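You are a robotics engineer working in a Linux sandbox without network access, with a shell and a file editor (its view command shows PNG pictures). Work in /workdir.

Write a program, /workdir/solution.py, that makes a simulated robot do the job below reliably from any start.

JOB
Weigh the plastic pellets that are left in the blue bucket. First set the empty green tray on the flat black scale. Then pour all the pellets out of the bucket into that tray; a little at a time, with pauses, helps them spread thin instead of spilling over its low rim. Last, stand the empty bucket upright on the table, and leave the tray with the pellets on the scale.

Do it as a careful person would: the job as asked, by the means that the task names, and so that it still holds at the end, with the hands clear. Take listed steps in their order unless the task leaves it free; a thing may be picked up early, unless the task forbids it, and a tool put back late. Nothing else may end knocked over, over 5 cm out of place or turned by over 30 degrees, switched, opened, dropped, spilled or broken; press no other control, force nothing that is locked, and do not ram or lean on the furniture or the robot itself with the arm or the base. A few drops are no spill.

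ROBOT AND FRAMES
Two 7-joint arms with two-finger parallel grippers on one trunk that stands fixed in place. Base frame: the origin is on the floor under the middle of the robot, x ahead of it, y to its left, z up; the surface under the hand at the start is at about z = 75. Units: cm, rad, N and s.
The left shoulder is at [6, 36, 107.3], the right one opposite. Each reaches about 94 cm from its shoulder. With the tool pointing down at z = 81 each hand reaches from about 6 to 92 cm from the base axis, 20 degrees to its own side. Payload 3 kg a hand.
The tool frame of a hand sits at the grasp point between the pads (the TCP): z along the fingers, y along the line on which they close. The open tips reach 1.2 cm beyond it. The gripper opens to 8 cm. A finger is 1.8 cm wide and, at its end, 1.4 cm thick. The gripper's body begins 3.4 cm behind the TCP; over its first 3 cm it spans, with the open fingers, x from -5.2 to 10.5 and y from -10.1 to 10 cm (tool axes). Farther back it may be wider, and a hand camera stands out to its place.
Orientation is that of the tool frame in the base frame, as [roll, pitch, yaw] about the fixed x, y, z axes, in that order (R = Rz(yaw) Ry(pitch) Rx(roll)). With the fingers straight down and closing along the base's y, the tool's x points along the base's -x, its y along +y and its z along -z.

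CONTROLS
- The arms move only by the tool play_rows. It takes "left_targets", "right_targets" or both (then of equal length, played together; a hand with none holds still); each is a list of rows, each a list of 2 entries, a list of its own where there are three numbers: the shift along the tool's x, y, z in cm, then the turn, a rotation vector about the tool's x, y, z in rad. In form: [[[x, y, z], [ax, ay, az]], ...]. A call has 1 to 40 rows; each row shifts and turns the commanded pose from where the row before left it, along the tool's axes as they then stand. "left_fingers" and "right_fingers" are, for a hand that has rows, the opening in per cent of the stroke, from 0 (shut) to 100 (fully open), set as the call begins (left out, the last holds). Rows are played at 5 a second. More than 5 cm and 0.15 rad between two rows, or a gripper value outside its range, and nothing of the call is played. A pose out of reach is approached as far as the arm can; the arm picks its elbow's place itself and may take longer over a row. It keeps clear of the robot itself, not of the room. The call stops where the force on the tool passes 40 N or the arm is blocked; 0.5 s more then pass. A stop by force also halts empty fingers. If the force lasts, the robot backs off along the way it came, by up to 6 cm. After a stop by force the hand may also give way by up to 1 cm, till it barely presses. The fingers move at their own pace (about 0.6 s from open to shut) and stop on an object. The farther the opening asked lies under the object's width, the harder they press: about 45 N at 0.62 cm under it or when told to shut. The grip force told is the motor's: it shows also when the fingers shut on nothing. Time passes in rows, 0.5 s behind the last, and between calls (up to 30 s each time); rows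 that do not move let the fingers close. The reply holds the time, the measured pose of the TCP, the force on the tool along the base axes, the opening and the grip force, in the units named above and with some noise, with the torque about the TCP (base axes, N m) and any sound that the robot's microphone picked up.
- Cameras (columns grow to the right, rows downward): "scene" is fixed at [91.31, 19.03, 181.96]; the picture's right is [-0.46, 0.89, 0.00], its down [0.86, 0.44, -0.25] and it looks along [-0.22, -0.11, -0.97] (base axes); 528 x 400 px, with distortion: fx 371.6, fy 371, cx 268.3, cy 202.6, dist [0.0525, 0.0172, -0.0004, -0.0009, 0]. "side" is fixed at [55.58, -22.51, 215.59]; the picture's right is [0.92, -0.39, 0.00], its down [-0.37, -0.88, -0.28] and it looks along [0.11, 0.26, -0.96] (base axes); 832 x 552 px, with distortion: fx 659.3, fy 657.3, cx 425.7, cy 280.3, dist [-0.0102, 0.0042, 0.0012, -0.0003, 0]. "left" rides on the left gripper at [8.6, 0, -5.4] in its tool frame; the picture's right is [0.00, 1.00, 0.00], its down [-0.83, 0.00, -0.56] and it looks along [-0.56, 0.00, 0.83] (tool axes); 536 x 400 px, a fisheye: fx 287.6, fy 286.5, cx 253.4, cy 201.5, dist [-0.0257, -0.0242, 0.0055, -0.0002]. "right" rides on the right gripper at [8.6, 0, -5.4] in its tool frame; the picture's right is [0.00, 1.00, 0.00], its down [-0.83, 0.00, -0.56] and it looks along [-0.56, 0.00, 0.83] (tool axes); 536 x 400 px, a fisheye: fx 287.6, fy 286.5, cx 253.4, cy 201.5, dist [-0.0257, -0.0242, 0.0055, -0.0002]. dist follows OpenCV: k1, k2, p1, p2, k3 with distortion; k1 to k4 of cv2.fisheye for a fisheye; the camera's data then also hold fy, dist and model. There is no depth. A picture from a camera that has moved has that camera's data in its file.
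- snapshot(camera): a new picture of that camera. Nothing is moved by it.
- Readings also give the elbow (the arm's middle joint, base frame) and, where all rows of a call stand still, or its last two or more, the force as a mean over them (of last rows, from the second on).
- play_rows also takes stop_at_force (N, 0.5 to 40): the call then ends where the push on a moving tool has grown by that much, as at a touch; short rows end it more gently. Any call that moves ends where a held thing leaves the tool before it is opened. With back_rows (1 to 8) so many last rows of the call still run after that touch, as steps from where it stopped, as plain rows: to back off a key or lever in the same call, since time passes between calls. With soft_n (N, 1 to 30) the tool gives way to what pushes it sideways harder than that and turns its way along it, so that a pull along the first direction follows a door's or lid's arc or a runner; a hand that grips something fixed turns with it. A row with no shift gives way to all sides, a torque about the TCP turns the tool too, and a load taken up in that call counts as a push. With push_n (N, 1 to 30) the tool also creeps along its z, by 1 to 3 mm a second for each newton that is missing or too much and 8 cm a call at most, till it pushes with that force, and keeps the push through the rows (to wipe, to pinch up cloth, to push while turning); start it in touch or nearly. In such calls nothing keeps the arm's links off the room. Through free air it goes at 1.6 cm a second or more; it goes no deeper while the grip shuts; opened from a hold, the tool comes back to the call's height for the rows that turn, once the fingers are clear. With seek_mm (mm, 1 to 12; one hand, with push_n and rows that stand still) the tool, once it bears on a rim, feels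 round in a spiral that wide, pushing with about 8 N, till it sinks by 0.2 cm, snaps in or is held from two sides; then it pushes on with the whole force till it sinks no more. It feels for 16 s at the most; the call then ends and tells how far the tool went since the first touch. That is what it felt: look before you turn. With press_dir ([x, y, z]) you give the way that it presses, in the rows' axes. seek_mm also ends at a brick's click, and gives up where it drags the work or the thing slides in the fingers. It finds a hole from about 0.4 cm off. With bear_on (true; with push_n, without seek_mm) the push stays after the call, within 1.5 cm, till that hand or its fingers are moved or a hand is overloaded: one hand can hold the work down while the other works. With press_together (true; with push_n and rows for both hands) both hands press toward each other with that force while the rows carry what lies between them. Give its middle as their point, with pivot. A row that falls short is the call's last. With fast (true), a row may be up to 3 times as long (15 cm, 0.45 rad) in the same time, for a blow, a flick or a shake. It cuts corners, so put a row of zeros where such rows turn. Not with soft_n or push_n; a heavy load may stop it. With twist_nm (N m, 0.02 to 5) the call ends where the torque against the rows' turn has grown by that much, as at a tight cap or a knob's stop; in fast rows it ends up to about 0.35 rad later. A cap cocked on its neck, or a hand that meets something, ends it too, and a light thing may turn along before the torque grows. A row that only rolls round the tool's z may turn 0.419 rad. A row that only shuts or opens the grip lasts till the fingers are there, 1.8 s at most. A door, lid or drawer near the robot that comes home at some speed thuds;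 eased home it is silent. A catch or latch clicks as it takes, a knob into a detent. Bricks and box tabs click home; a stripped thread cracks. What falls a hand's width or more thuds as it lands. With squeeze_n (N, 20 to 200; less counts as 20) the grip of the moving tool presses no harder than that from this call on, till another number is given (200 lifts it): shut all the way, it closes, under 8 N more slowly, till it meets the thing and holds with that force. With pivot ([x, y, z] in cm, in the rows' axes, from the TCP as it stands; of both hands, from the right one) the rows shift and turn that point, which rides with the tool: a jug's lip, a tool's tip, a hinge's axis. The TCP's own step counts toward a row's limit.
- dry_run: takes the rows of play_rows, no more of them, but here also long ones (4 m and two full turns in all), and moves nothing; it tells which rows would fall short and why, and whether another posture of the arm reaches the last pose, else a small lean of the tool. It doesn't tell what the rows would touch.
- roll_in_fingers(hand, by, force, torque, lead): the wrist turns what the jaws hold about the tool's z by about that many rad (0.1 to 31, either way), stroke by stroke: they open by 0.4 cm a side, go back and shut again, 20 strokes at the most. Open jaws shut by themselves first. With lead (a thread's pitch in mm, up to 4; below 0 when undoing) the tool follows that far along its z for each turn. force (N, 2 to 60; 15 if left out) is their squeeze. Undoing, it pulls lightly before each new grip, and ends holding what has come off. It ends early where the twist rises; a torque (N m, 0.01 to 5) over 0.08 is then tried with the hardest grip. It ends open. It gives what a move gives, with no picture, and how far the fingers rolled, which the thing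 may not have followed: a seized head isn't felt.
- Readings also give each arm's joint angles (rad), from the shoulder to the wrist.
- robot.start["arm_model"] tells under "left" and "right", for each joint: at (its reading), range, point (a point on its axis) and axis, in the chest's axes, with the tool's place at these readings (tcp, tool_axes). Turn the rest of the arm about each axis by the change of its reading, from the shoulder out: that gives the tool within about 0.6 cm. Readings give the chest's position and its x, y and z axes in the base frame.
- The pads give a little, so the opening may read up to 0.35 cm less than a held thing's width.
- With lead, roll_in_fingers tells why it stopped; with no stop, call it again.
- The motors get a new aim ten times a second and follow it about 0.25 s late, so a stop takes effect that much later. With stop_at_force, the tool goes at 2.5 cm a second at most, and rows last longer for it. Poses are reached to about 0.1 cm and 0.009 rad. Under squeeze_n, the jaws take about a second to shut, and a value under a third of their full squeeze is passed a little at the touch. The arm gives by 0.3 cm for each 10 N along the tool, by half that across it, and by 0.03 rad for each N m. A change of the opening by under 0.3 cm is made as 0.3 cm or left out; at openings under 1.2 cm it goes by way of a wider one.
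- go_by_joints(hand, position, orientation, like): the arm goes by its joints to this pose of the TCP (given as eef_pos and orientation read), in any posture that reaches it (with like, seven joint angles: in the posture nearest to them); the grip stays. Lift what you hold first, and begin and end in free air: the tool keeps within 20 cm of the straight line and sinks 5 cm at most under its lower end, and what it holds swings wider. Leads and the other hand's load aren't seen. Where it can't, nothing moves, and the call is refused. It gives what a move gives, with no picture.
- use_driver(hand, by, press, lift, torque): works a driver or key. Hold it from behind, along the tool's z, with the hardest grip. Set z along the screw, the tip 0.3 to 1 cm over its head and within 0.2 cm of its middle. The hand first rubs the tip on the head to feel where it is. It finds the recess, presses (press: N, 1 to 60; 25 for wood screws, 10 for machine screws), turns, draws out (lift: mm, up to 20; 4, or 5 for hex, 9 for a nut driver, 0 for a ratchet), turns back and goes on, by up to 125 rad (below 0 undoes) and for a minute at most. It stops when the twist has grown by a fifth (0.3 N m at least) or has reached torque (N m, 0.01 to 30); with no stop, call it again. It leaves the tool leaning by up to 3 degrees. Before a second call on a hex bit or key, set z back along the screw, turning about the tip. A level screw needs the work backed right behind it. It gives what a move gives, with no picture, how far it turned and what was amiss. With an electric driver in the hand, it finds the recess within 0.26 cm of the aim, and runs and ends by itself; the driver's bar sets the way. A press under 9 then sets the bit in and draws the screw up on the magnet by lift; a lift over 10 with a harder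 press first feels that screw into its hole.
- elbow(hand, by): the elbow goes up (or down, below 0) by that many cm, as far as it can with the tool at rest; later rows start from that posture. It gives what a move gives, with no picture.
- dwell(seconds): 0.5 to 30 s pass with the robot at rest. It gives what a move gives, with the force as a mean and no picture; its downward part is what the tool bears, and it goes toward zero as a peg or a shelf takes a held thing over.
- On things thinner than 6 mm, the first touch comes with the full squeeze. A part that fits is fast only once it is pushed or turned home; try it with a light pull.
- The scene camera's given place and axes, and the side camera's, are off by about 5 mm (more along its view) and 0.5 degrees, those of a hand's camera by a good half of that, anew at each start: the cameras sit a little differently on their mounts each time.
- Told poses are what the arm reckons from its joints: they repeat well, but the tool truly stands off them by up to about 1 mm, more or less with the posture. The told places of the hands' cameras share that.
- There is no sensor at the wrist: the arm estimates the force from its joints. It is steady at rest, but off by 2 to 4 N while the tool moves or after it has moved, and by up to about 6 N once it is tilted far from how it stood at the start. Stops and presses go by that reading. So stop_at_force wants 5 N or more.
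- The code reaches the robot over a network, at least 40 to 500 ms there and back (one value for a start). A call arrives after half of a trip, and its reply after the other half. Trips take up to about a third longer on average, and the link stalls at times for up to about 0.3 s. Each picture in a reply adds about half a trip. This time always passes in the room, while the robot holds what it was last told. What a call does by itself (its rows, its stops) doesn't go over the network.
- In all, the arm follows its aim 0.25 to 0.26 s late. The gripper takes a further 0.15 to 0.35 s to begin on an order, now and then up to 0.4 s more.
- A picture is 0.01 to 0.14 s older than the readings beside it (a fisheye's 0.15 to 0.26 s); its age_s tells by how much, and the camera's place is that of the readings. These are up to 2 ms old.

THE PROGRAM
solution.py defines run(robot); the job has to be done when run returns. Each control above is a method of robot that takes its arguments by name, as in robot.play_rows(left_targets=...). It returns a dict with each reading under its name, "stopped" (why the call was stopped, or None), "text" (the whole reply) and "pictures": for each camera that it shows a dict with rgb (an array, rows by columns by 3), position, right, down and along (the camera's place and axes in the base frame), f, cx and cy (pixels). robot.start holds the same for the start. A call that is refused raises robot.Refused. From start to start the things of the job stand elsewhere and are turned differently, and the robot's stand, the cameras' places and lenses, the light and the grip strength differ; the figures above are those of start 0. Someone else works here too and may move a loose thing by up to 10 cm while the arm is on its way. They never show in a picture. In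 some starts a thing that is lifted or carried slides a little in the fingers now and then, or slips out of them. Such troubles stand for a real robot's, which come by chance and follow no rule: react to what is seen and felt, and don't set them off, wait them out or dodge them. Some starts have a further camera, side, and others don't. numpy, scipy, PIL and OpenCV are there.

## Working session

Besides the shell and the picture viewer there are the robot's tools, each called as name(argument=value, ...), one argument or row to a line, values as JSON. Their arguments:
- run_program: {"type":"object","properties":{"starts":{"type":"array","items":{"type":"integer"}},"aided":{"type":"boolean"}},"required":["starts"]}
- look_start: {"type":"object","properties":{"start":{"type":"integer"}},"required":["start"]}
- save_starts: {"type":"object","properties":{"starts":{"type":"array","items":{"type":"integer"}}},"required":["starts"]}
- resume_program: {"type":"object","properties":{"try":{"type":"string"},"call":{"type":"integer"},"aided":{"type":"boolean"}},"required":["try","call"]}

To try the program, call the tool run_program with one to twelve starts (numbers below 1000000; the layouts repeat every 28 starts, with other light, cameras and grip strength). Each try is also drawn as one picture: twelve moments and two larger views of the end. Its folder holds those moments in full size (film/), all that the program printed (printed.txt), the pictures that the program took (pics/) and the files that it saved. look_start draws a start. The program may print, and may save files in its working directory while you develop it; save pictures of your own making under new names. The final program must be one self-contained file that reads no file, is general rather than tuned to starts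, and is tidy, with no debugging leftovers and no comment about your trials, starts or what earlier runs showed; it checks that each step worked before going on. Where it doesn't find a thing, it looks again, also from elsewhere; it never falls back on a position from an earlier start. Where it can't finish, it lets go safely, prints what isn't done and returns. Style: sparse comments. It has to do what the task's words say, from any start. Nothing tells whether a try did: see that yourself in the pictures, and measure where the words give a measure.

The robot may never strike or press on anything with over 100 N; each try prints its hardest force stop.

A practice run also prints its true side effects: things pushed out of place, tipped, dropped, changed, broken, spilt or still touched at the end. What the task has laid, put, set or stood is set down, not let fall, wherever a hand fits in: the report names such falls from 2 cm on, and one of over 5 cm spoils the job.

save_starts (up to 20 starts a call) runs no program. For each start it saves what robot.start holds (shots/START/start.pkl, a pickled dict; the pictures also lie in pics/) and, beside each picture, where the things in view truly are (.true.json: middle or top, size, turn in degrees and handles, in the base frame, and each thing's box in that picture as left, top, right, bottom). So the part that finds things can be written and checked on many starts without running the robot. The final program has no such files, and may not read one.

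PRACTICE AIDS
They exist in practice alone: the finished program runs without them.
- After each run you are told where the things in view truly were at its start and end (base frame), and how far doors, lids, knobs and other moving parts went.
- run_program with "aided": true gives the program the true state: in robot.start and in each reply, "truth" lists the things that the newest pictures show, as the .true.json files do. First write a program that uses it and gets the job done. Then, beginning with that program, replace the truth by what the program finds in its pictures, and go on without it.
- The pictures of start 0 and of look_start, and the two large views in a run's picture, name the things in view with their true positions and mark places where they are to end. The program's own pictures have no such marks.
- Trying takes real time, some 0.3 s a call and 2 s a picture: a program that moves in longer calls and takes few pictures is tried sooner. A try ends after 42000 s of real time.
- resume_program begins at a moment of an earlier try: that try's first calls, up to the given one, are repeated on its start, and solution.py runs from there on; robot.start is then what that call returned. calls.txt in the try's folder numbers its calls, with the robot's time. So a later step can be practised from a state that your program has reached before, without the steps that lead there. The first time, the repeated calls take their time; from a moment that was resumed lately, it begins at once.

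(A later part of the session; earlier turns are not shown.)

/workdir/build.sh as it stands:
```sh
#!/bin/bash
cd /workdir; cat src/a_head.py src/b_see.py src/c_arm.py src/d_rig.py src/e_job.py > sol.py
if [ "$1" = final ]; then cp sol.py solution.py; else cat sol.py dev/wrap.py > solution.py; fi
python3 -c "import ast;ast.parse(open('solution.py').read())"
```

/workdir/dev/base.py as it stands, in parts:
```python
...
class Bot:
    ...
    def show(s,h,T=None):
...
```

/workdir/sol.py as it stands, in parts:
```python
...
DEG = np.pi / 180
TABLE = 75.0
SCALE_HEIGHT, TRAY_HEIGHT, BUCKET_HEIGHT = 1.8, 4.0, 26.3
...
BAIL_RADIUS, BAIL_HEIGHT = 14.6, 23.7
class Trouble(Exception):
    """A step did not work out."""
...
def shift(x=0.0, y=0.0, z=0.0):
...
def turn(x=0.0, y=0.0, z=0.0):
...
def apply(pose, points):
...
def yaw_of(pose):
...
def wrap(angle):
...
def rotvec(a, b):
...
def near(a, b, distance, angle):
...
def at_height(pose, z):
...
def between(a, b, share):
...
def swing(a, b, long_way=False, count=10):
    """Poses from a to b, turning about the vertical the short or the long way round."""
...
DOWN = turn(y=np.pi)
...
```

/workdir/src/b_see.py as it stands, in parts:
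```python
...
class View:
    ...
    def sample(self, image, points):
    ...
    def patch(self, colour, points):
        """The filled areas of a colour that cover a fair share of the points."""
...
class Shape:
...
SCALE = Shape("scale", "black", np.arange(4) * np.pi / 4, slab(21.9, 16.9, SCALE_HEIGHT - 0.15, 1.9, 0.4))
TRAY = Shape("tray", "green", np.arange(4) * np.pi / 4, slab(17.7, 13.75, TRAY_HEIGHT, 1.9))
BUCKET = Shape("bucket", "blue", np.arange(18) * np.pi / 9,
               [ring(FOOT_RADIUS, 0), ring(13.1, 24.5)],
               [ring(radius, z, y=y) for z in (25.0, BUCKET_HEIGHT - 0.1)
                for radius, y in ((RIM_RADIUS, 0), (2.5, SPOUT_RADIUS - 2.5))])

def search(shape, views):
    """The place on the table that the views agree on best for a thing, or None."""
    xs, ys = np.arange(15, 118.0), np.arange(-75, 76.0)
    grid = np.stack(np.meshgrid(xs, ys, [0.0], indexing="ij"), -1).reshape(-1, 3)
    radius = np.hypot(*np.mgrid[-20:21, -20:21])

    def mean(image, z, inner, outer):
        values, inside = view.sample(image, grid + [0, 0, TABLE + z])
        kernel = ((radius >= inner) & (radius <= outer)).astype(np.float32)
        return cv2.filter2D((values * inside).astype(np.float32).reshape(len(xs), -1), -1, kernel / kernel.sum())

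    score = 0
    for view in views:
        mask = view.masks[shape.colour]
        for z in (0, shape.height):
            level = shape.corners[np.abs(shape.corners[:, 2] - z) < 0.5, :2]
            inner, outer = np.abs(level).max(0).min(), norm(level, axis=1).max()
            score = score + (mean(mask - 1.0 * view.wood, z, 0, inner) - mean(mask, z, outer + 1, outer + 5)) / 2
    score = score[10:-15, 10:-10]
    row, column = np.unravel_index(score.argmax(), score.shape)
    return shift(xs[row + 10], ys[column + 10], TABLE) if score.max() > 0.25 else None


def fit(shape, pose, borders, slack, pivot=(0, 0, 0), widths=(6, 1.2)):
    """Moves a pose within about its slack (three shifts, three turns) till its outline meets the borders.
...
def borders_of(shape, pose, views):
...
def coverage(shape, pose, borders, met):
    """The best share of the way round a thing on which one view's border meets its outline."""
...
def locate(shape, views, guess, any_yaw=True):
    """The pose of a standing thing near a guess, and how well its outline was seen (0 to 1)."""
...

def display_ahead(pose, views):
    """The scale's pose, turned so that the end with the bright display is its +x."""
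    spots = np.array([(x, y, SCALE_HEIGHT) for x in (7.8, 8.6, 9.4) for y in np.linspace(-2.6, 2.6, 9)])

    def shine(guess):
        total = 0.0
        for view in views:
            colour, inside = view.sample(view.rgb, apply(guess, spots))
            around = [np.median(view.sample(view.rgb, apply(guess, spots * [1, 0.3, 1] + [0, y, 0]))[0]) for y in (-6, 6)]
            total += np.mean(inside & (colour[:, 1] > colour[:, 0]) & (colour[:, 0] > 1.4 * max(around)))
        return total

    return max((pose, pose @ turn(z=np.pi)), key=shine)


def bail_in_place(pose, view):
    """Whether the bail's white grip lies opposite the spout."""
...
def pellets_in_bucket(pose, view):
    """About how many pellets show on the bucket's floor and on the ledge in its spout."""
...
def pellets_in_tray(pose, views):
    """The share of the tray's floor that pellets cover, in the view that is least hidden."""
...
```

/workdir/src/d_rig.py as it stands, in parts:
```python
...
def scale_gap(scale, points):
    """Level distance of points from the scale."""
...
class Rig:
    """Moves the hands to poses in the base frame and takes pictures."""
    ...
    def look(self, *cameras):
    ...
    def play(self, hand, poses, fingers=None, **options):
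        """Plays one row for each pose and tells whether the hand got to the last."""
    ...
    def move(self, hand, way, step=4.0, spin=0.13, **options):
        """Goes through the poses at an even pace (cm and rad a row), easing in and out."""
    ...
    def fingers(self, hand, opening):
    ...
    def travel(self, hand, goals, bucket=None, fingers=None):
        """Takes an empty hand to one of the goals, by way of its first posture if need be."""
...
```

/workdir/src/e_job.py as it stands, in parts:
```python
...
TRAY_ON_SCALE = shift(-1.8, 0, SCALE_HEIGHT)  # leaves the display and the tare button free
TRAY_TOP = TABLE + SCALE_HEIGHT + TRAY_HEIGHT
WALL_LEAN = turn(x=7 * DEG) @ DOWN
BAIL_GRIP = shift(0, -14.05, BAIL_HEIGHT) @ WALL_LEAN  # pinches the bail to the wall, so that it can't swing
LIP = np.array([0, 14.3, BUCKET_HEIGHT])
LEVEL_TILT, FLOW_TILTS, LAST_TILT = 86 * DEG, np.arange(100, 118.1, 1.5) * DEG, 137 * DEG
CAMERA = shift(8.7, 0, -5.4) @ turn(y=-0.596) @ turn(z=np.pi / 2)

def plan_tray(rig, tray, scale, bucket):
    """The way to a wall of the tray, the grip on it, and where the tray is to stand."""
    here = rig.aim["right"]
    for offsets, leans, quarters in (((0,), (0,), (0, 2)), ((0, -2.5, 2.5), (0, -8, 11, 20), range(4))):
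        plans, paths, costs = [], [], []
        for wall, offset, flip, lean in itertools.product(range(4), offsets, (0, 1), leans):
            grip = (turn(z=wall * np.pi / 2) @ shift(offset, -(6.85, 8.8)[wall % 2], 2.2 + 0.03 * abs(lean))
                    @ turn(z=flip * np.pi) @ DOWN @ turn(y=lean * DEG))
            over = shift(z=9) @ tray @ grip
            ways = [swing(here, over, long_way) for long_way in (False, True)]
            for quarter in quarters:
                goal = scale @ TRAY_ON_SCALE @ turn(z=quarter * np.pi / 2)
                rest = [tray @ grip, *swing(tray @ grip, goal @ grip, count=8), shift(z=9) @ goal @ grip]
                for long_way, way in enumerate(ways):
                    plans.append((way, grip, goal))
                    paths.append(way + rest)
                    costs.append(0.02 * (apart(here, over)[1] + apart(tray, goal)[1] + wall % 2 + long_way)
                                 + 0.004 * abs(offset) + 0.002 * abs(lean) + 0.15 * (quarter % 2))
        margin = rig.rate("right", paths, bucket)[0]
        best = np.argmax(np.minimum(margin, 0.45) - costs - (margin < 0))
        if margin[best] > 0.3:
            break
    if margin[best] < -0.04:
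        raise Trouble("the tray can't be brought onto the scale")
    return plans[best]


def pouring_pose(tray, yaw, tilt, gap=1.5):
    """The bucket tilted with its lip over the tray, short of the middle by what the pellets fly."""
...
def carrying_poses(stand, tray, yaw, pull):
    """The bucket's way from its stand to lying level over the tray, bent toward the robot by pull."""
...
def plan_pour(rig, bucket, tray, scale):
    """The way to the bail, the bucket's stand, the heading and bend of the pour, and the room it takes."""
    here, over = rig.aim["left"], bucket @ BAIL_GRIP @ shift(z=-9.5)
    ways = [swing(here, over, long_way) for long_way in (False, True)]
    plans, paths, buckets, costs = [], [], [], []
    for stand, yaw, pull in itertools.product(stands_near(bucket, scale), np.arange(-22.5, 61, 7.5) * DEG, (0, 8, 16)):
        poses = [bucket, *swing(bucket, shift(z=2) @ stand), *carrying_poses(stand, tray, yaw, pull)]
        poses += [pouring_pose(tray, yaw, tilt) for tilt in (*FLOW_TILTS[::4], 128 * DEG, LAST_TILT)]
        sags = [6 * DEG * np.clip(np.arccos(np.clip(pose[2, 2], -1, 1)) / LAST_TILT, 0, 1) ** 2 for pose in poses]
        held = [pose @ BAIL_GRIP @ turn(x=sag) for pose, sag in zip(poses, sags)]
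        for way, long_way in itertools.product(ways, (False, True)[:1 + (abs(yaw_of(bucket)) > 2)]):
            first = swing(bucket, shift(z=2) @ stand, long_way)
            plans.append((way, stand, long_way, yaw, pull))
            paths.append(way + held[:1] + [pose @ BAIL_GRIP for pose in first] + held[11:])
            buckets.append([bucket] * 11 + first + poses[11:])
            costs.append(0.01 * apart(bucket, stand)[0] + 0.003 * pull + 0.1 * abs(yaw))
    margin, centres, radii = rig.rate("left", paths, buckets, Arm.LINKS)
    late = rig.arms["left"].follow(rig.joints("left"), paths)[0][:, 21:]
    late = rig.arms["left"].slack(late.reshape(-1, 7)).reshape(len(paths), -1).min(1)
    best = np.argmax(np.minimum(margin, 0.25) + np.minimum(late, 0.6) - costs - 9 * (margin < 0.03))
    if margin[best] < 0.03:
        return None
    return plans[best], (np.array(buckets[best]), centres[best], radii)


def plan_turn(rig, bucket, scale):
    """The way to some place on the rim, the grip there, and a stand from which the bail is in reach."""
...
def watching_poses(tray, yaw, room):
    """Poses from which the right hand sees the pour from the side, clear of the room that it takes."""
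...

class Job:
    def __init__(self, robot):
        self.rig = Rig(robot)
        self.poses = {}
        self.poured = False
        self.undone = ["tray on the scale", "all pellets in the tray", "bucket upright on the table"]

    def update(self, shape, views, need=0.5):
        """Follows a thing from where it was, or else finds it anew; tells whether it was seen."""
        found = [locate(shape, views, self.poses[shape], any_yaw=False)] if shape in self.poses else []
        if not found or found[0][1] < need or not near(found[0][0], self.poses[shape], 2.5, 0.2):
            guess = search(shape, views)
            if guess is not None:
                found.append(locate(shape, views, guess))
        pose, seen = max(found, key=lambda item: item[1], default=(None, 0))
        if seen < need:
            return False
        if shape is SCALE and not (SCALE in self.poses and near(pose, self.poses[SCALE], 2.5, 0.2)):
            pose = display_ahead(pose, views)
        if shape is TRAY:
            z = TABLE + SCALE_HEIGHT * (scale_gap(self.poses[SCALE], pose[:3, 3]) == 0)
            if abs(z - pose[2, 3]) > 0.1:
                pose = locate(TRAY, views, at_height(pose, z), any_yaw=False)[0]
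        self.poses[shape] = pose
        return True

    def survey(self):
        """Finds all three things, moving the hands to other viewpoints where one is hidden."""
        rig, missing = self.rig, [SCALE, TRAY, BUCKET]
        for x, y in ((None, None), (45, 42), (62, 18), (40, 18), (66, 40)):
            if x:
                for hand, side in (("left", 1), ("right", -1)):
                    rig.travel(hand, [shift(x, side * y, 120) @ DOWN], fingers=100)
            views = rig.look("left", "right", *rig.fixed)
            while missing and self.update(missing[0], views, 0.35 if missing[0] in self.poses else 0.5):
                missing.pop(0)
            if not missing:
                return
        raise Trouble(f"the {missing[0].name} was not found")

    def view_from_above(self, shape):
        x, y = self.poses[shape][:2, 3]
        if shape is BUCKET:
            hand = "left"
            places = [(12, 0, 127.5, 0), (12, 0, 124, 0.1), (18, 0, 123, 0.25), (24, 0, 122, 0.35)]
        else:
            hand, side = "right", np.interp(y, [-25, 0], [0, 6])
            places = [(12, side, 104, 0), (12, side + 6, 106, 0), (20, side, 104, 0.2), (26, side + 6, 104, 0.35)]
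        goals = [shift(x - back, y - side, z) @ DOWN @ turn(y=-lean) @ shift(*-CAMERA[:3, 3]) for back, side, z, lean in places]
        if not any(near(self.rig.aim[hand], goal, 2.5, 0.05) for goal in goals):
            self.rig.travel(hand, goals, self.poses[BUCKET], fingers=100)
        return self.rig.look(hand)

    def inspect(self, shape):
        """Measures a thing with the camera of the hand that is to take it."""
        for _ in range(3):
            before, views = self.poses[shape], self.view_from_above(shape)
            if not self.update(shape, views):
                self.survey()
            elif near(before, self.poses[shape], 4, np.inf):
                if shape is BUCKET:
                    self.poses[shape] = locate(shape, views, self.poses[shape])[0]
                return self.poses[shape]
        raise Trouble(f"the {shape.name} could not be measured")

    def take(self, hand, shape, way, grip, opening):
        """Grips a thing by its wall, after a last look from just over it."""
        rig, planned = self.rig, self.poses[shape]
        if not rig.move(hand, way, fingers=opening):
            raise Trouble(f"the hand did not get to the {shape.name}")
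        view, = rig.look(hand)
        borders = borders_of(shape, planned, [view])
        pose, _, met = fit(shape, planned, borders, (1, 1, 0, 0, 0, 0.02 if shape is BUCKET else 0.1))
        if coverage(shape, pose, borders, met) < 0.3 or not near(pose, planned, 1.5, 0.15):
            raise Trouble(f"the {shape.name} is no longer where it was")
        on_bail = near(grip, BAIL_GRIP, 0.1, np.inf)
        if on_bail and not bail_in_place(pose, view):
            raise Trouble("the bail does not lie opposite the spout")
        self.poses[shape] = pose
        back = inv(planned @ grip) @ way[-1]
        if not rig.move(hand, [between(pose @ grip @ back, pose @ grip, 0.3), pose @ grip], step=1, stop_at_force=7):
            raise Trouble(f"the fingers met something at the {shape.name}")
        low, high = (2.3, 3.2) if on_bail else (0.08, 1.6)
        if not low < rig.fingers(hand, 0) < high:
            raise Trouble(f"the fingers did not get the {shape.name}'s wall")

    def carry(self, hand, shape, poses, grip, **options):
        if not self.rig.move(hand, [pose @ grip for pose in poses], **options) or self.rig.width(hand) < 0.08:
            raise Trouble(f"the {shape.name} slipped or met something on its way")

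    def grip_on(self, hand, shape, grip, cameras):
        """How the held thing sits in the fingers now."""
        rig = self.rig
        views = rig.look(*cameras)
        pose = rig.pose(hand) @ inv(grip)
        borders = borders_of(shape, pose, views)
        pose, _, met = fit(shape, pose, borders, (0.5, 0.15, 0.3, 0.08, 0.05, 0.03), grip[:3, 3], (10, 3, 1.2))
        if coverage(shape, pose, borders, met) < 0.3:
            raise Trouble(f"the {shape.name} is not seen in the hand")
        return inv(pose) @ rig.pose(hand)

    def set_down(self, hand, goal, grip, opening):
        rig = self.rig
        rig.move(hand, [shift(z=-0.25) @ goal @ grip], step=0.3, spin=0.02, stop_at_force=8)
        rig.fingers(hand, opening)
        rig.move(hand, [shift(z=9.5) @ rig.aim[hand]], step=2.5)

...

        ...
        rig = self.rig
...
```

View /workdir/v/a.png

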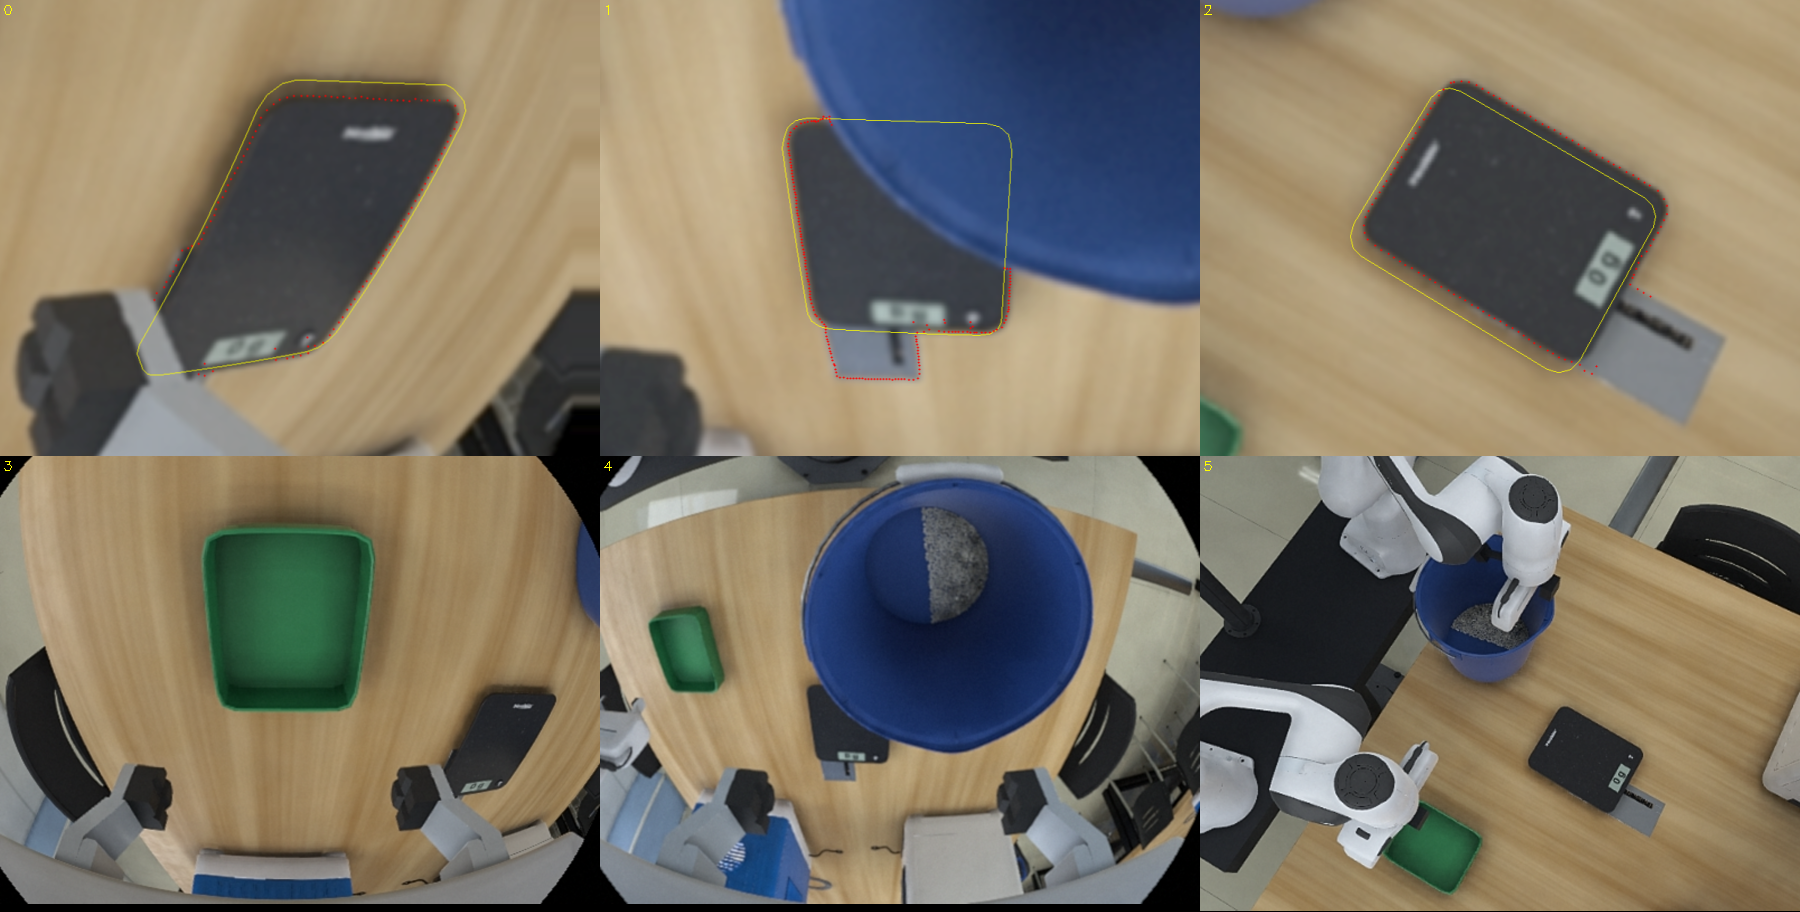

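```bash
cd /workdir && python3 - <<'E'
s=open('src/b_see.py').read()
s=s.replace('''def search(shape, views):
    """The place on the table that the views agree on best for a thing, or None."""''','''def search(shape, views, around=None):
    """The place on the table, near a given pose, that the views agree on best for a thing; or None."""''')
s=s.replace('''    score = score[10:-15, 10:-10]
''','''    if around is not None:
        score = score * (norm(grid[:, :2] - around[:2, 3], axis=1) < 16).reshape(score.shape)
    score = score[10:-15, 10:-10]
''')
s=s.replace('''def display_ahead(''','''def scale_gone(pose, views):
    """Whether bare table shows where the scale stood."""
    for view in views:
        length, width = SCALE.corners.max(0)[:2] - 0.8 - 0.018 * norm(view.eye - pose[:3, 3])
        top = apply(pose, list(itertools.product(np.linspace(-length, length, 15), np.linspace(-width, width, 13), [1.2])))
        bare, inside = view.sample(view.wood & (view.patch("green", top) == 0) & (view.patch("blue", top) == 0), top)
        if np.mean(bare & inside) > 0.06:
            return True
    return False


def display_ahead(''')
open('src/b_see.py','w').write(s)

s=open('src/e_job.py').read()
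s=s.replace("BAIL_GRIP = shift(0, -14.05, BAIL_HEIGHT) @","BAIL_GRIP = shift(0, -14.05, BAIL_HEIGHT - 0.2) @")
s=s.replace("2.2 + 0.03 * abs(lean)","2.0 + 0.03 * abs(lean)")
a=s.index("class Job:")
s=s[:a]+'''class Job:
    def __init__(self, robot):
        self.rig = Rig(robot)
        self.poses = {}
        self.grip = None
        self.poured = False
        self.done = dict.fromkeys(["tray on the scale", "all pellets in the tray", "bucket upright on the table"], False)

    def update(self, shape, views):
        """Follows a thing from where it was, or else finds it anew; tells whether it was seen."""
        known = self.poses.get(shape)
        pose, seen = (None, 0) if known is None else locate(shape, views, known, any_yaw=False)
        if seen < 0.5 or not near(pose, known, 2.5, 0.2):
            guess = search(shape, views, known)
            pose, seen = (None, 0) if guess is None else locate(shape, views, guess)
            if seen < 0.6:
                return False
        if shape is TRAY:
            z = TABLE + SCALE_HEIGHT * (scale_gap(self.poses[SCALE], pose[:3, 3]) == 0)
            if abs(z - pose[2, 3]) > 0.1:
                pose = locate(TRAY, views, at_height(pose, z), any_yaw=False)[0]
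        self.poses[shape] = display_ahead(pose, views) if shape is SCALE else pose
        return True

    def survey(self):
        """Finds all three things, moving the hands to other viewpoints where one is hidden."""
        rig, missing = self.rig, [SCALE, TRAY, BUCKET]
        for count, place in enumerate((None, (45, 42), (62, 18), (40, 18), (66, 40))):
            if place:
                for hand, side in (("right", -1), ("left", 1)):
                    rig.travel(hand, [shift(place[0], side * place[1], 120) @ DOWN], fingers=100)
            if count == 3:
                self.poses.pop(missing[0], None)
            views = rig.look("left", "right", *rig.fixed)
            if missing[0] is SCALE and SCALE in self.poses and not scale_gone(self.poses[SCALE], views):
                missing.pop(0)
            while missing and self.update(missing[0], views):
                missing.pop(0)
            if not missing:
                return
        raise Trouble(f"the {missing[0].name} was not found")

    def view_from_above(self, shape):
        x, y = self.poses[shape][:2, 3]
        if shape is BUCKET:
            hand = "left"
            places = [(12, 0, 127.5, 0), (12, 0, 124, 0.1), (18, 0, 123, 0.25), (24, 0, 122, 0.35)]
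        else:
            hand, side = "right", np.interp(y, [-25, 0], [0, 6])
            places = [(12, side, 106, 0), (12, side + 6, 108, 0), (20, side, 106, 0.2), (26, side + 6, 106, 0.35), (12, side, 120, 0)]
        goals = [shift(x - back, y - side, z) @ DOWN @ turn(y=-lean) @ shift(*-CAMERA[:3, 3]) for back, side, z, lean in places]
        if not any(near(self.rig.aim[hand], goal, 2.5, 0.05) for goal in goals):
            self.rig.travel(hand, goals, self.poses[BUCKET], fingers=100)
        return self.rig.look(hand)

    def inspect(self, shape):
        """Measures a thing with a hand's camera from close above."""
        for _ in range(3):
            before, views = self.poses[shape], self.view_from_above(shape)
            if not self.update(shape, views):
                self.survey()
            elif near(before, self.poses[shape], 4, np.inf):
                if shape is BUCKET:
                    self.poses[shape] = locate(shape, views, self.poses[shape])[0]
                return self.poses[shape]
        raise Trouble(f"the {shape.name} could not be measured")

    def confirm(self, hand, shape, tolerance):
        """The pose of a thing that the hand is about to grip, if it has stayed in place."""
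        known = self.poses[shape]
        borders = borders_of(shape, known, self.rig.look(hand))
        if borders:
            pose, _, met = fit(shape, known, borders, (1, 1, 0, 0, 0, 0.02 if shape is BUCKET else 0.1), widths=(15, 5, 1.5))
            if coverage(shape, pose, borders, met) > 0.1 and near(pose, known, tolerance, 0.15):
                return pose
        raise Trouble(f"the {shape.name} is no longer where it was")

    def take(self, hand, shape, way, grip, opening):
        """Grips a thing by its wall, looking again on the way down."""
        rig, back = self.rig, inv(self.poses[shape] @ grip) @ way[-1]
        if not rig.move(hand, way, fingers=opening):
            raise Trouble(f"the hand did not get to the {shape.name}")
        pose = self.poses[shape] = self.confirm(hand, shape, 1.5)
        on_bail = near(grip, BAIL_GRIP, 0.1, np.inf)
        if on_bail and not bail_in_place(pose, *rig.look(hand)):
            raise Trouble("the bail does not lie opposite the spout")
        if not rig.move(hand, [between(pose @ grip @ back, pose @ grip, 0.3), pose @ grip], step=1, stop_at_force=7):
            raise Trouble(f"the fingers met something at the {shape.name}")
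        self.confirm(hand, shape, 1.0)
        low, high = (2.3, 3.2) if on_bail else (EMPTY, 1.6)
        if not low < rig.fingers(hand, 0) < high:
            raise Trouble(f"the fingers did not get the {shape.name}'s wall")
        self.grip = grip

    def held(self, hand):
        return self.rig.pose(hand) @ inv(self.grip)

    def carry(self, hand, shape, poses, **pace):
        arrived = self.rig.move(hand, [pose @ self.grip for pose in poses], **pace)
        if self.rig.width(hand) < EMPTY:
            pose = self.held(hand)
            self.poses[shape] = shift(*pose[:2, 3], TABLE) @ turn(z=yaw_of(pose))
            raise Trouble(f"the {shape.name} slipped out of the fingers")
        if not arrived:
            raise Trouble(f"the {shape.name} was stopped on its way")

    def see_grip(self, hand, shape):
        """Measures how the held thing sits in the fingers now; tells whether it was seen."""
        views = self.rig.look("left", "right", "scene")
        pose = self.held(hand)
        borders = borders_of(shape, pose, views[shape is BUCKET:])
        if not borders:
            return False
        pose, _, met = fit(shape, pose, borders, (0.25, 0.1, 0.4, 0.1, 0.04, 0.01), self.grip[:3, 3], (10, 3, 1.2))
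        if coverage(shape, pose, borders, met) < 0.3:
            return False
        self.grip = inv(pose) @ self.rig.pose(hand)
        return True

    def set_down(self, hand, shape, goal, opening):
        rig = self.rig
        rig.move(hand, [shift(z=-0.25) @ goal @ self.grip], step=0.3, spin=0.02, stop_at_force=8)
        self.poses[shape] = goal
        rig.fingers(hand, opening)
        rig.move(hand, [shift(z=9.5) @ rig.aim[hand]], step=2.5)

    def place_tray(self):
        rig = self.rig
        x, y = self.poses[BUCKET][:2, 3]
        rig.travel("left", [shift(min(x, self.poses[SCALE][0, 3], 70) - 4, max(y - 7, self.poses[SCALE][1, 3] + 24), 121) @ DOWN],
                   self.poses[BUCKET], fingers=100)
        if scale_gap(self.poses[SCALE], self.poses[TRAY][:3, 3]) > 5:
            self.inspect(SCALE)
        way, grip, goal = plan_tray(rig, self.inspect(TRAY), self.poses[SCALE], self.poses[BUCKET])
        self.take("right", TRAY, way, grip, 50)
        stand, z = self.poses[TRAY], goal[2, 3] + 1.8
        try:
            for place in (stand, goal):
                self.carry("right", TRAY, swing(at_height(stand, z), at_height(place, z)), step=2, spin=0.1)
                if not self.see_grip("right", TRAY):
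                    raise Trouble("the tray is not seen in the hand")
                if scale_gone(self.poses[SCALE], rig.look("left", "right", "scene")):
                    raise Trouble("the scale has been moved")
            stand = goal
        finally:
            if rig.width("right") > EMPTY:
                self.carry("right", TRAY, swing(self.held("right"), at_height(stand, z - 0.6)), step=2, spin=0.1)
                self.set_down("right", TRAY, stand, 30)

    def tray_in_place(self):
        if scale_gap(self.poses[SCALE], self.poses[TRAY][:3, 3]) > 0:
            return False
        tray = self.inspect(TRAY)
        if scale_gone(self.poses[SCALE], self.rig.look("right")):
            raise Trouble("the scale has been moved")
        tray = inv(self.poses[SCALE] @ TRAY_ON_SCALE) @ tray
        return norm(tray[:3, 3]) < 1.6 and abs(wrap(4 * yaw_of(tray))) < 4 * 10 * DEG

    def move_bucket(self, poses, **pace):
        """Carries the bucket on, then looks how it hangs in the fingers."""
        self.carry("left", BUCKET, poses, **pace)
        if not self.see_grip("left", BUCKET):
            raise Trouble("the bucket is not seen in the hand")

    def lift_bucket(self, stand, long_way=False):
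        lifted = shift(z=LIFT) @ self.poses[BUCKET]
        self.move_bucket([lifted], step=0.7)
        self.carry("left", BUCKET, swing(lifted, shift(z=LIFT) @ stand, long_way), step=1.5, spin=0.08)

    def stand_bucket(self):
        """Stands the held bucket under where it hangs and lets it go."""
        if self.rig.width("left") > EMPTY:
            self.see_grip("left", BUCKET)
            pose = self.held("left")
            self.set_down("left", BUCKET, shift(*pose[:2, 3], TABLE) @ turn(z=yaw_of(pose)), 90)

    def turn_bucket(self):
        self.rig.travel("right", [shift(45, -25, 108) @ turn(z=angle) @ DOWN for angle in (1.2, 0.6, 0)], self.poses[BUCKET])
        way, grip, stand = plan_turn(self.rig, self.poses[BUCKET], self.poses[SCALE])
        self.take("left", BUCKET, way, grip, 100)
        try:
            self.lift_bucket(stand)
        finally:
            self.stand_bucket()

    def pour(self):
        rig = self.rig
        for _ in range(3):
            plan = plan_pour(rig, self.inspect(BUCKET), self.poses[TRAY], self.poses[SCALE])
            if plan:
                break
            self.turn_bucket()
        else:
            raise Trouble("the bail is out of reach")
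        (way, stand, long_way, yaw, pull), room = plan
        tray = self.poses[TRAY]
        over = carrying_poses(stand, tray, yaw, pull)
        rig.travel("right", watching_poses(tray, yaw, room), self.poses[BUCKET], fingers=100)
        self.take("left", BUCKET, way, BAIL_GRIP, 100)
        try:
            self.lift_bucket(stand, long_way)
        except Trouble:
            self.stand_bucket()
            raise
        try:
            for part in (over[:5], over[5:9], over[9:]):
                self.watch_tray(tray)
                self.move_bucket(part, step=1.8, spin=0.05)
            self.tip_out(tray, yaw)
        finally:
            if rig.width("left") > EMPTY:
                self.bring_back(stand, over, tray, yaw)

    def watch_tray(self, tray):
        if self.update(TRAY, self.rig.look("right", "scene")) and not near(self.poses[TRAY], tray, 2, np.inf):
            raise Trouble("the tray has been moved")
        self.poses[TRAY] = tray

    def tip_out(self, tray, yaw):
        """Tilts the bucket a little at a time, with pauses, and shakes the last pellets off the ledge in its rim."""
        for tilt, gap in ((93 * DEG, 3), (98 * DEG, 2)):
            self.watch_tray(tray)
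            self.move_bucket([pouring_pose(tray, yaw, tilt, gap)], step=0.8, spin=0.02)
        for tilt in FLOW_TILTS:
            self.move_bucket([pouring_pose(tray, yaw, tilt)], step=0.4, spin=0.008)
        for tilt in (127 * DEG, LAST_TILT):
            self.move_bucket([pouring_pose(tray, yaw, tilt, 2)], step=1, spin=0.025)
        pose = pouring_pose(tray, yaw, LAST_TILT, 2)
        self.carry("left", BUCKET, [pose], step=1, spin=0.025)
        for reach in (1.1, 1.6):
            strokes = [shift(*apply(turn(z=yaw), [0, reach * side, 0])) @ pose @ self.grip for side in (1, -1) * 4 + (0, 0)]
            if not self.rig.play("left", strokes):
                raise Trouble("the bucket was stopped over the tray")
        self.poured = True

    def bring_back(self, stand, over, tray, yaw):
        """Takes the bucket back the way it came, in stages, as it settles anew in the fingers."""
        self.see_grip("left", BUCKET)
        tilt = np.arccos(np.clip(self.held("left")[2, 2], -1, 1))
        poses = [pouring_pose(tray, yaw, less, 3) for less in np.arange(tilt - 4 * DEG, LEVEL_TILT, -8 * DEG)]
        poses += [pose for pose in over[::-1] if pose[2, 2] >= np.cos(tilt) - 1e-6]
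        for part in np.array_split(poses, 1 + len(poses) // 5):
            self.carry("left", BUCKET, part, step=2.2, spin=0.07)
            self.see_grip("left", BUCKET)
        self.carry("left", BUCKET, [over[0], shift(z=LIFT) @ stand], step=1.5, spin=0.05)
        self.stand_bucket()

    def bucket_empty(self):
        """Looks into the bucket once it has been poured from."""
        return self.poured and not pellets_in_bucket(self.inspect(BUCKET), *self.rig.look("left"))

    def let_go(self):
        """Opens both hands and lifts them clear."""
        rig = self.rig
        for hand, opening, clear in (("right", 50, TRAY_TOP + 8), ("left", 100, TABLE + BUCKET_HEIGHT + 7)):
            if rig.width(hand) < 3.5:
                rig.fingers(hand, opening)
            if rig.aim[hand][2, 3] < clear - 1:
                rig.move(hand, [at_height(rig.aim[hand], clear)], step=2)

    def attempt(self):
        tray, pellets, bucket = self.done
        self.survey()
        self.done[tray] = self.tray_in_place()
        if not self.done[tray]:
            self.place_tray()
            if not self.tray_in_place():
                raise Trouble("the tray does not stand well on the scale")
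        self.done[tray] = True
        for _ in range(3):
            if self.bucket_empty():
                break
            self.pour()
        empty = self.bucket_empty()
        self.done[bucket] = True
        if not self.tray_in_place():
            raise Trouble("the tray no longer stands well on the scale")
        self.done[pellets] = empty and pellets_in_tray(self.poses[TRAY], self.rig.look("right")) > 0.05


def run(robot):
    job = Job(robot)
    for _ in range(10):
        try:
            job.attempt()
            break
        except (Trouble, robot.Refused) as trouble:
            print("Starting over:", trouble)
            job.let_go()
    undone = [step for step, done in job.done.items() if not done]
    print("Not done: " + "; ".join(undone) if undone else "Done.")
'''
s=s.replace('''CAMERA = shift''','''LIFT = 3.0
EMPTY = 0.08  # fingers that shut farther than this hold nothing
CAMERA = shift''')
s=s.replace("shift(z=2) @ stand","shift(z=LIFT) @ stand")
open('src/e_job.py','w').write(s)
E
cat > dev/wrap.py <<'E'


# ---- development wrapper
import pickle as _pickle
import time as _time
_run = run
_T = {}
_NAMES = {"tray": ("finished parts tray", 0, 2.0), "scale": ("pellet scale", -90, 0.9), "bucket": ("bucket", 0, 13.22)}
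_print = print


def _note(*a):
    with open("notes.txt", "a") as f:
        _print(*a, file=f)


def print(*a):
    _print(*a)
    _note("##", *a)


class _Proxy:
    def __init__(self, robot):
        self._r, self.start, self.Refused, self.n, self.t = robot, robot.start, robot.Refused, 0, 0
        self._see(robot.start)

    def _see(self, rep):
        for t in rep.get("truth") or []:
            _T[t["name"]] = t

    def __getattr__(self, name):
        def call(**kw):
            rep = getattr(self._r, name)(**kw)
            self.n += 1
            self.t = rep.get("time", self.t)
            self._see(rep)
            with open("log.txt", "a") as f:
                h = "left" if "left_targets" in kw else "right" if "right_targets" in kw else None
                _print(self.n, name, {k: (len(v) if k.endswith("targets") else v) for k, v in kw.items()}, self.t,
                       *([rep[h + k] for k in ("_eef_pos", "_wrist_force", "_torque", "_gripper_width", "_grip_force", "_joint angles")] if h else []), file=f)
            if name not in ("snapshot", "dry_run"):
                for l in rep["text"].split("\n"):
                    if not l.startswith(("time", "left_", "right_", "chest", "left joints allow", "right joints allow", "stops so far")):
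                        (_note if "as was asked" in l else print)(f"  !![{self.n}] {l[:110]}")
            return rep
        return call


def _cmp(shape, pose):
    name, dy, h = _NAMES[shape.name]
    c = apply(pose, [0, 0, h])
    s = f"{shape.name} {np.round(c, 1)} yaw {yaw_of(pose) / DEG:.0f} tilt {np.arccos(np.clip(pose[2, 2], -1, 1)) / DEG:.1f}"
    if name in _T:
        t = _T[name]
        k = 2 if shape is TRAY else 1
        s += f" ERR {np.round(c - t['centre'], 1)} {wrap(k * (yaw_of(pose) - (t['yaw'] + dy) * DEG)) / k / DEG:.0f} tilt {t['tilt']}"
    return s


def run(robot):
    P = _Proxy(robot)
    G = globals()

    def hook(owner, name, show):
        old = owner[name] if isinstance(owner, dict) else getattr(owner, name)

        def new(*a, **k):
            t0 = _time.process_time()
            before = (a[0].grip, dict(a[0].poses)) if owner is Job else None
            try:
                r = old(*a, **k)
            finally:
                if name in ("see_grip", "confirm", "bucket_empty", "tray_in_place"):
                    j = a[0]
                    with open("rec.pkl", "ab") as f:
                        _pickle.dump(dict(n=P.n, name=name, args=[getattr(x, "name", x) for x in a[1:]], grip=before[0], truth=dict(_T),
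                                          poses={s.name: p for s, p in before[1].items()}, after={s.name: p for s, p in j.poses.items()},
                                          hands={h: j.rig.pose(h) for h in j.rig.arms}, width={h: j.rig.width(h) for h in j.rig.arms},
                                          views={c: v.raw for c, v in j.rig.views.items()}), f)
            dt = _time.process_time() - t0
            s = show(r, *a, **k)
            if s:
                _note(f"[{P.n} {P.t:.0f}s] {name}: {s}" + (f" cpu {dt:.0f}" if dt > 2.5 else ""))
            return r
        owner.__setitem__(name, new) if isinstance(owner, dict) else setattr(owner, name, new)

    def raw(r, v, p):
        v.raw = dict(p, rgb=cv2.imencode(".png", np.asarray(p["rgb"], np.uint8))[1])

    def bail(j, hand, sh):
        t = _T.get("bucket handle")
        return f" bail {np.round(apply(inv(j.rig.pose(hand)), t['centre']), 1)}" if t and sh is BUCKET else ""

    cov = [0]
    hook(View, "__init__", raw)
    hook(G, "coverage", lambda r, *a: cov.__setitem__(0, round(r, 2)))
    hook(Job, "update", lambda r, j, sh, *a, **k: (_cmp(sh, j.poses[sh]) if r else sh.name + " unseen") + f" cov {cov[0]}")
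    hook(Job, "confirm", lambda r, j, hand, sh, *a: _cmp(sh, r) + f" cov {cov[0]}")
    hook(Job, "take", lambda r, j, hand, sh, *a: _cmp(sh, j.poses[sh]) + f" w {j.rig.width(hand)} g {j.rig.reading[hand + '_grip_force']}" + bail(j, hand, sh))
    hook(Job, "see_grip", lambda r, j, hand, sh, *a: _cmp(sh, j.held(hand)) + f" cov {cov[0]} w {j.rig.width(hand)} grip {np.round(j.grip[:3, 3], 1)}" + (f" {np.round(rotvec(BAIL_GRIP, j.grip) / DEG)}" if sh is BUCKET else "") + bail(j, hand, sh))
    hook(Job, "bucket_empty", lambda r, *a: "")
    hook(Job, "tray_in_place", lambda r, *a: "")
    hook(G, "plan_tray", lambda r, *a: f"{np.round(r[1][:3, 3], 1)} {np.round(r[1][:3, 0], 2)} goal yaw {yaw_of(r[2]) / DEG:.0f}")
    hook(G, "plan_pour", lambda r, *a: str(r and (np.round(r[0][1][:2, 3], 1), r[0][2], round(r[0][3] / DEG), r[0][4])))
    hook(G, "plan_turn", lambda r, *a: f"{np.round(r[1][:3, 3], 1)} to {np.round(r[2][:2, 3], 1)} {yaw_of(r[2]) / DEG:.0f}")
    hook(G, "pellets_in_bucket", lambda r, *a: str(r))
    hook(G, "pellets_in_tray", lambda r, *a: f"{r:.2f}")
    _run(P)
E
./build.sh; (python3 dev/c2.py 0 20 > /tmp/c0 & python3 dev/c2.py 20 40 > /tmp/c1; wait); cat /tmp/c0 /tmp/c1 | awk '{if ($5<0.8||$10<0.8||$15<0.8) print}'
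```

```text
1  2.0  0.1    0 1.00 |  1.0  0.5    0 0.96 |  0.3  0.1    4 0.75 1.3
7  2.0  0.4   -0 1.00 |  0.7  0.6   -0 0.96 |  0.4  0.3   -4 0.79 1.5
9  1.4  0.2   -0 1.00 |  1.1  0.8    1 1.00 |  0.9  0.6    1 0.75 1.6
15  2.2  0.2   -0 1.00 |  1.1  0.2    1 1.00 |  2.0  0.2    1 0.71 1.2
19  1.0  0.3    0 1.00 |  1.4  0.8   -0 1.00 |  1.0  0.4    1 0.79 1.1
21  1.0  0.5   -0 1.00 |  0.9  0.2    0 1.00 |  1.8  0.2   -2 0.71 1.4
22  1.0  0.2   -0 1.00 |  1.4  0.7   -0 0.96 |  1.1  0.2    0 0.62 1.3
23  0.0  0.3   -0 1.00 |  2.1  0.3    1 0.79 |  1.7  0.4    0 0.79 1.2
26  1.0  0.2   -0 1.00 |  1.2  0.4    0 1.00 |  2.2  0.4   -0 0.75 1.2
35  2.0  0.5   -1 1.00 |  0.6  0.4   -1 0.96 |  1.3  0.7    2 0.67 1.3
36  1.0  0.2    0 1.00 |  0.9  0.4    0 1.00 |  0.0  0.3    2 0.71 1.1
37  1.0  0.4    0 1.00 |  1.1  0.5    0 1.00 |  0.9  0.2    2 0.75 1.3
```

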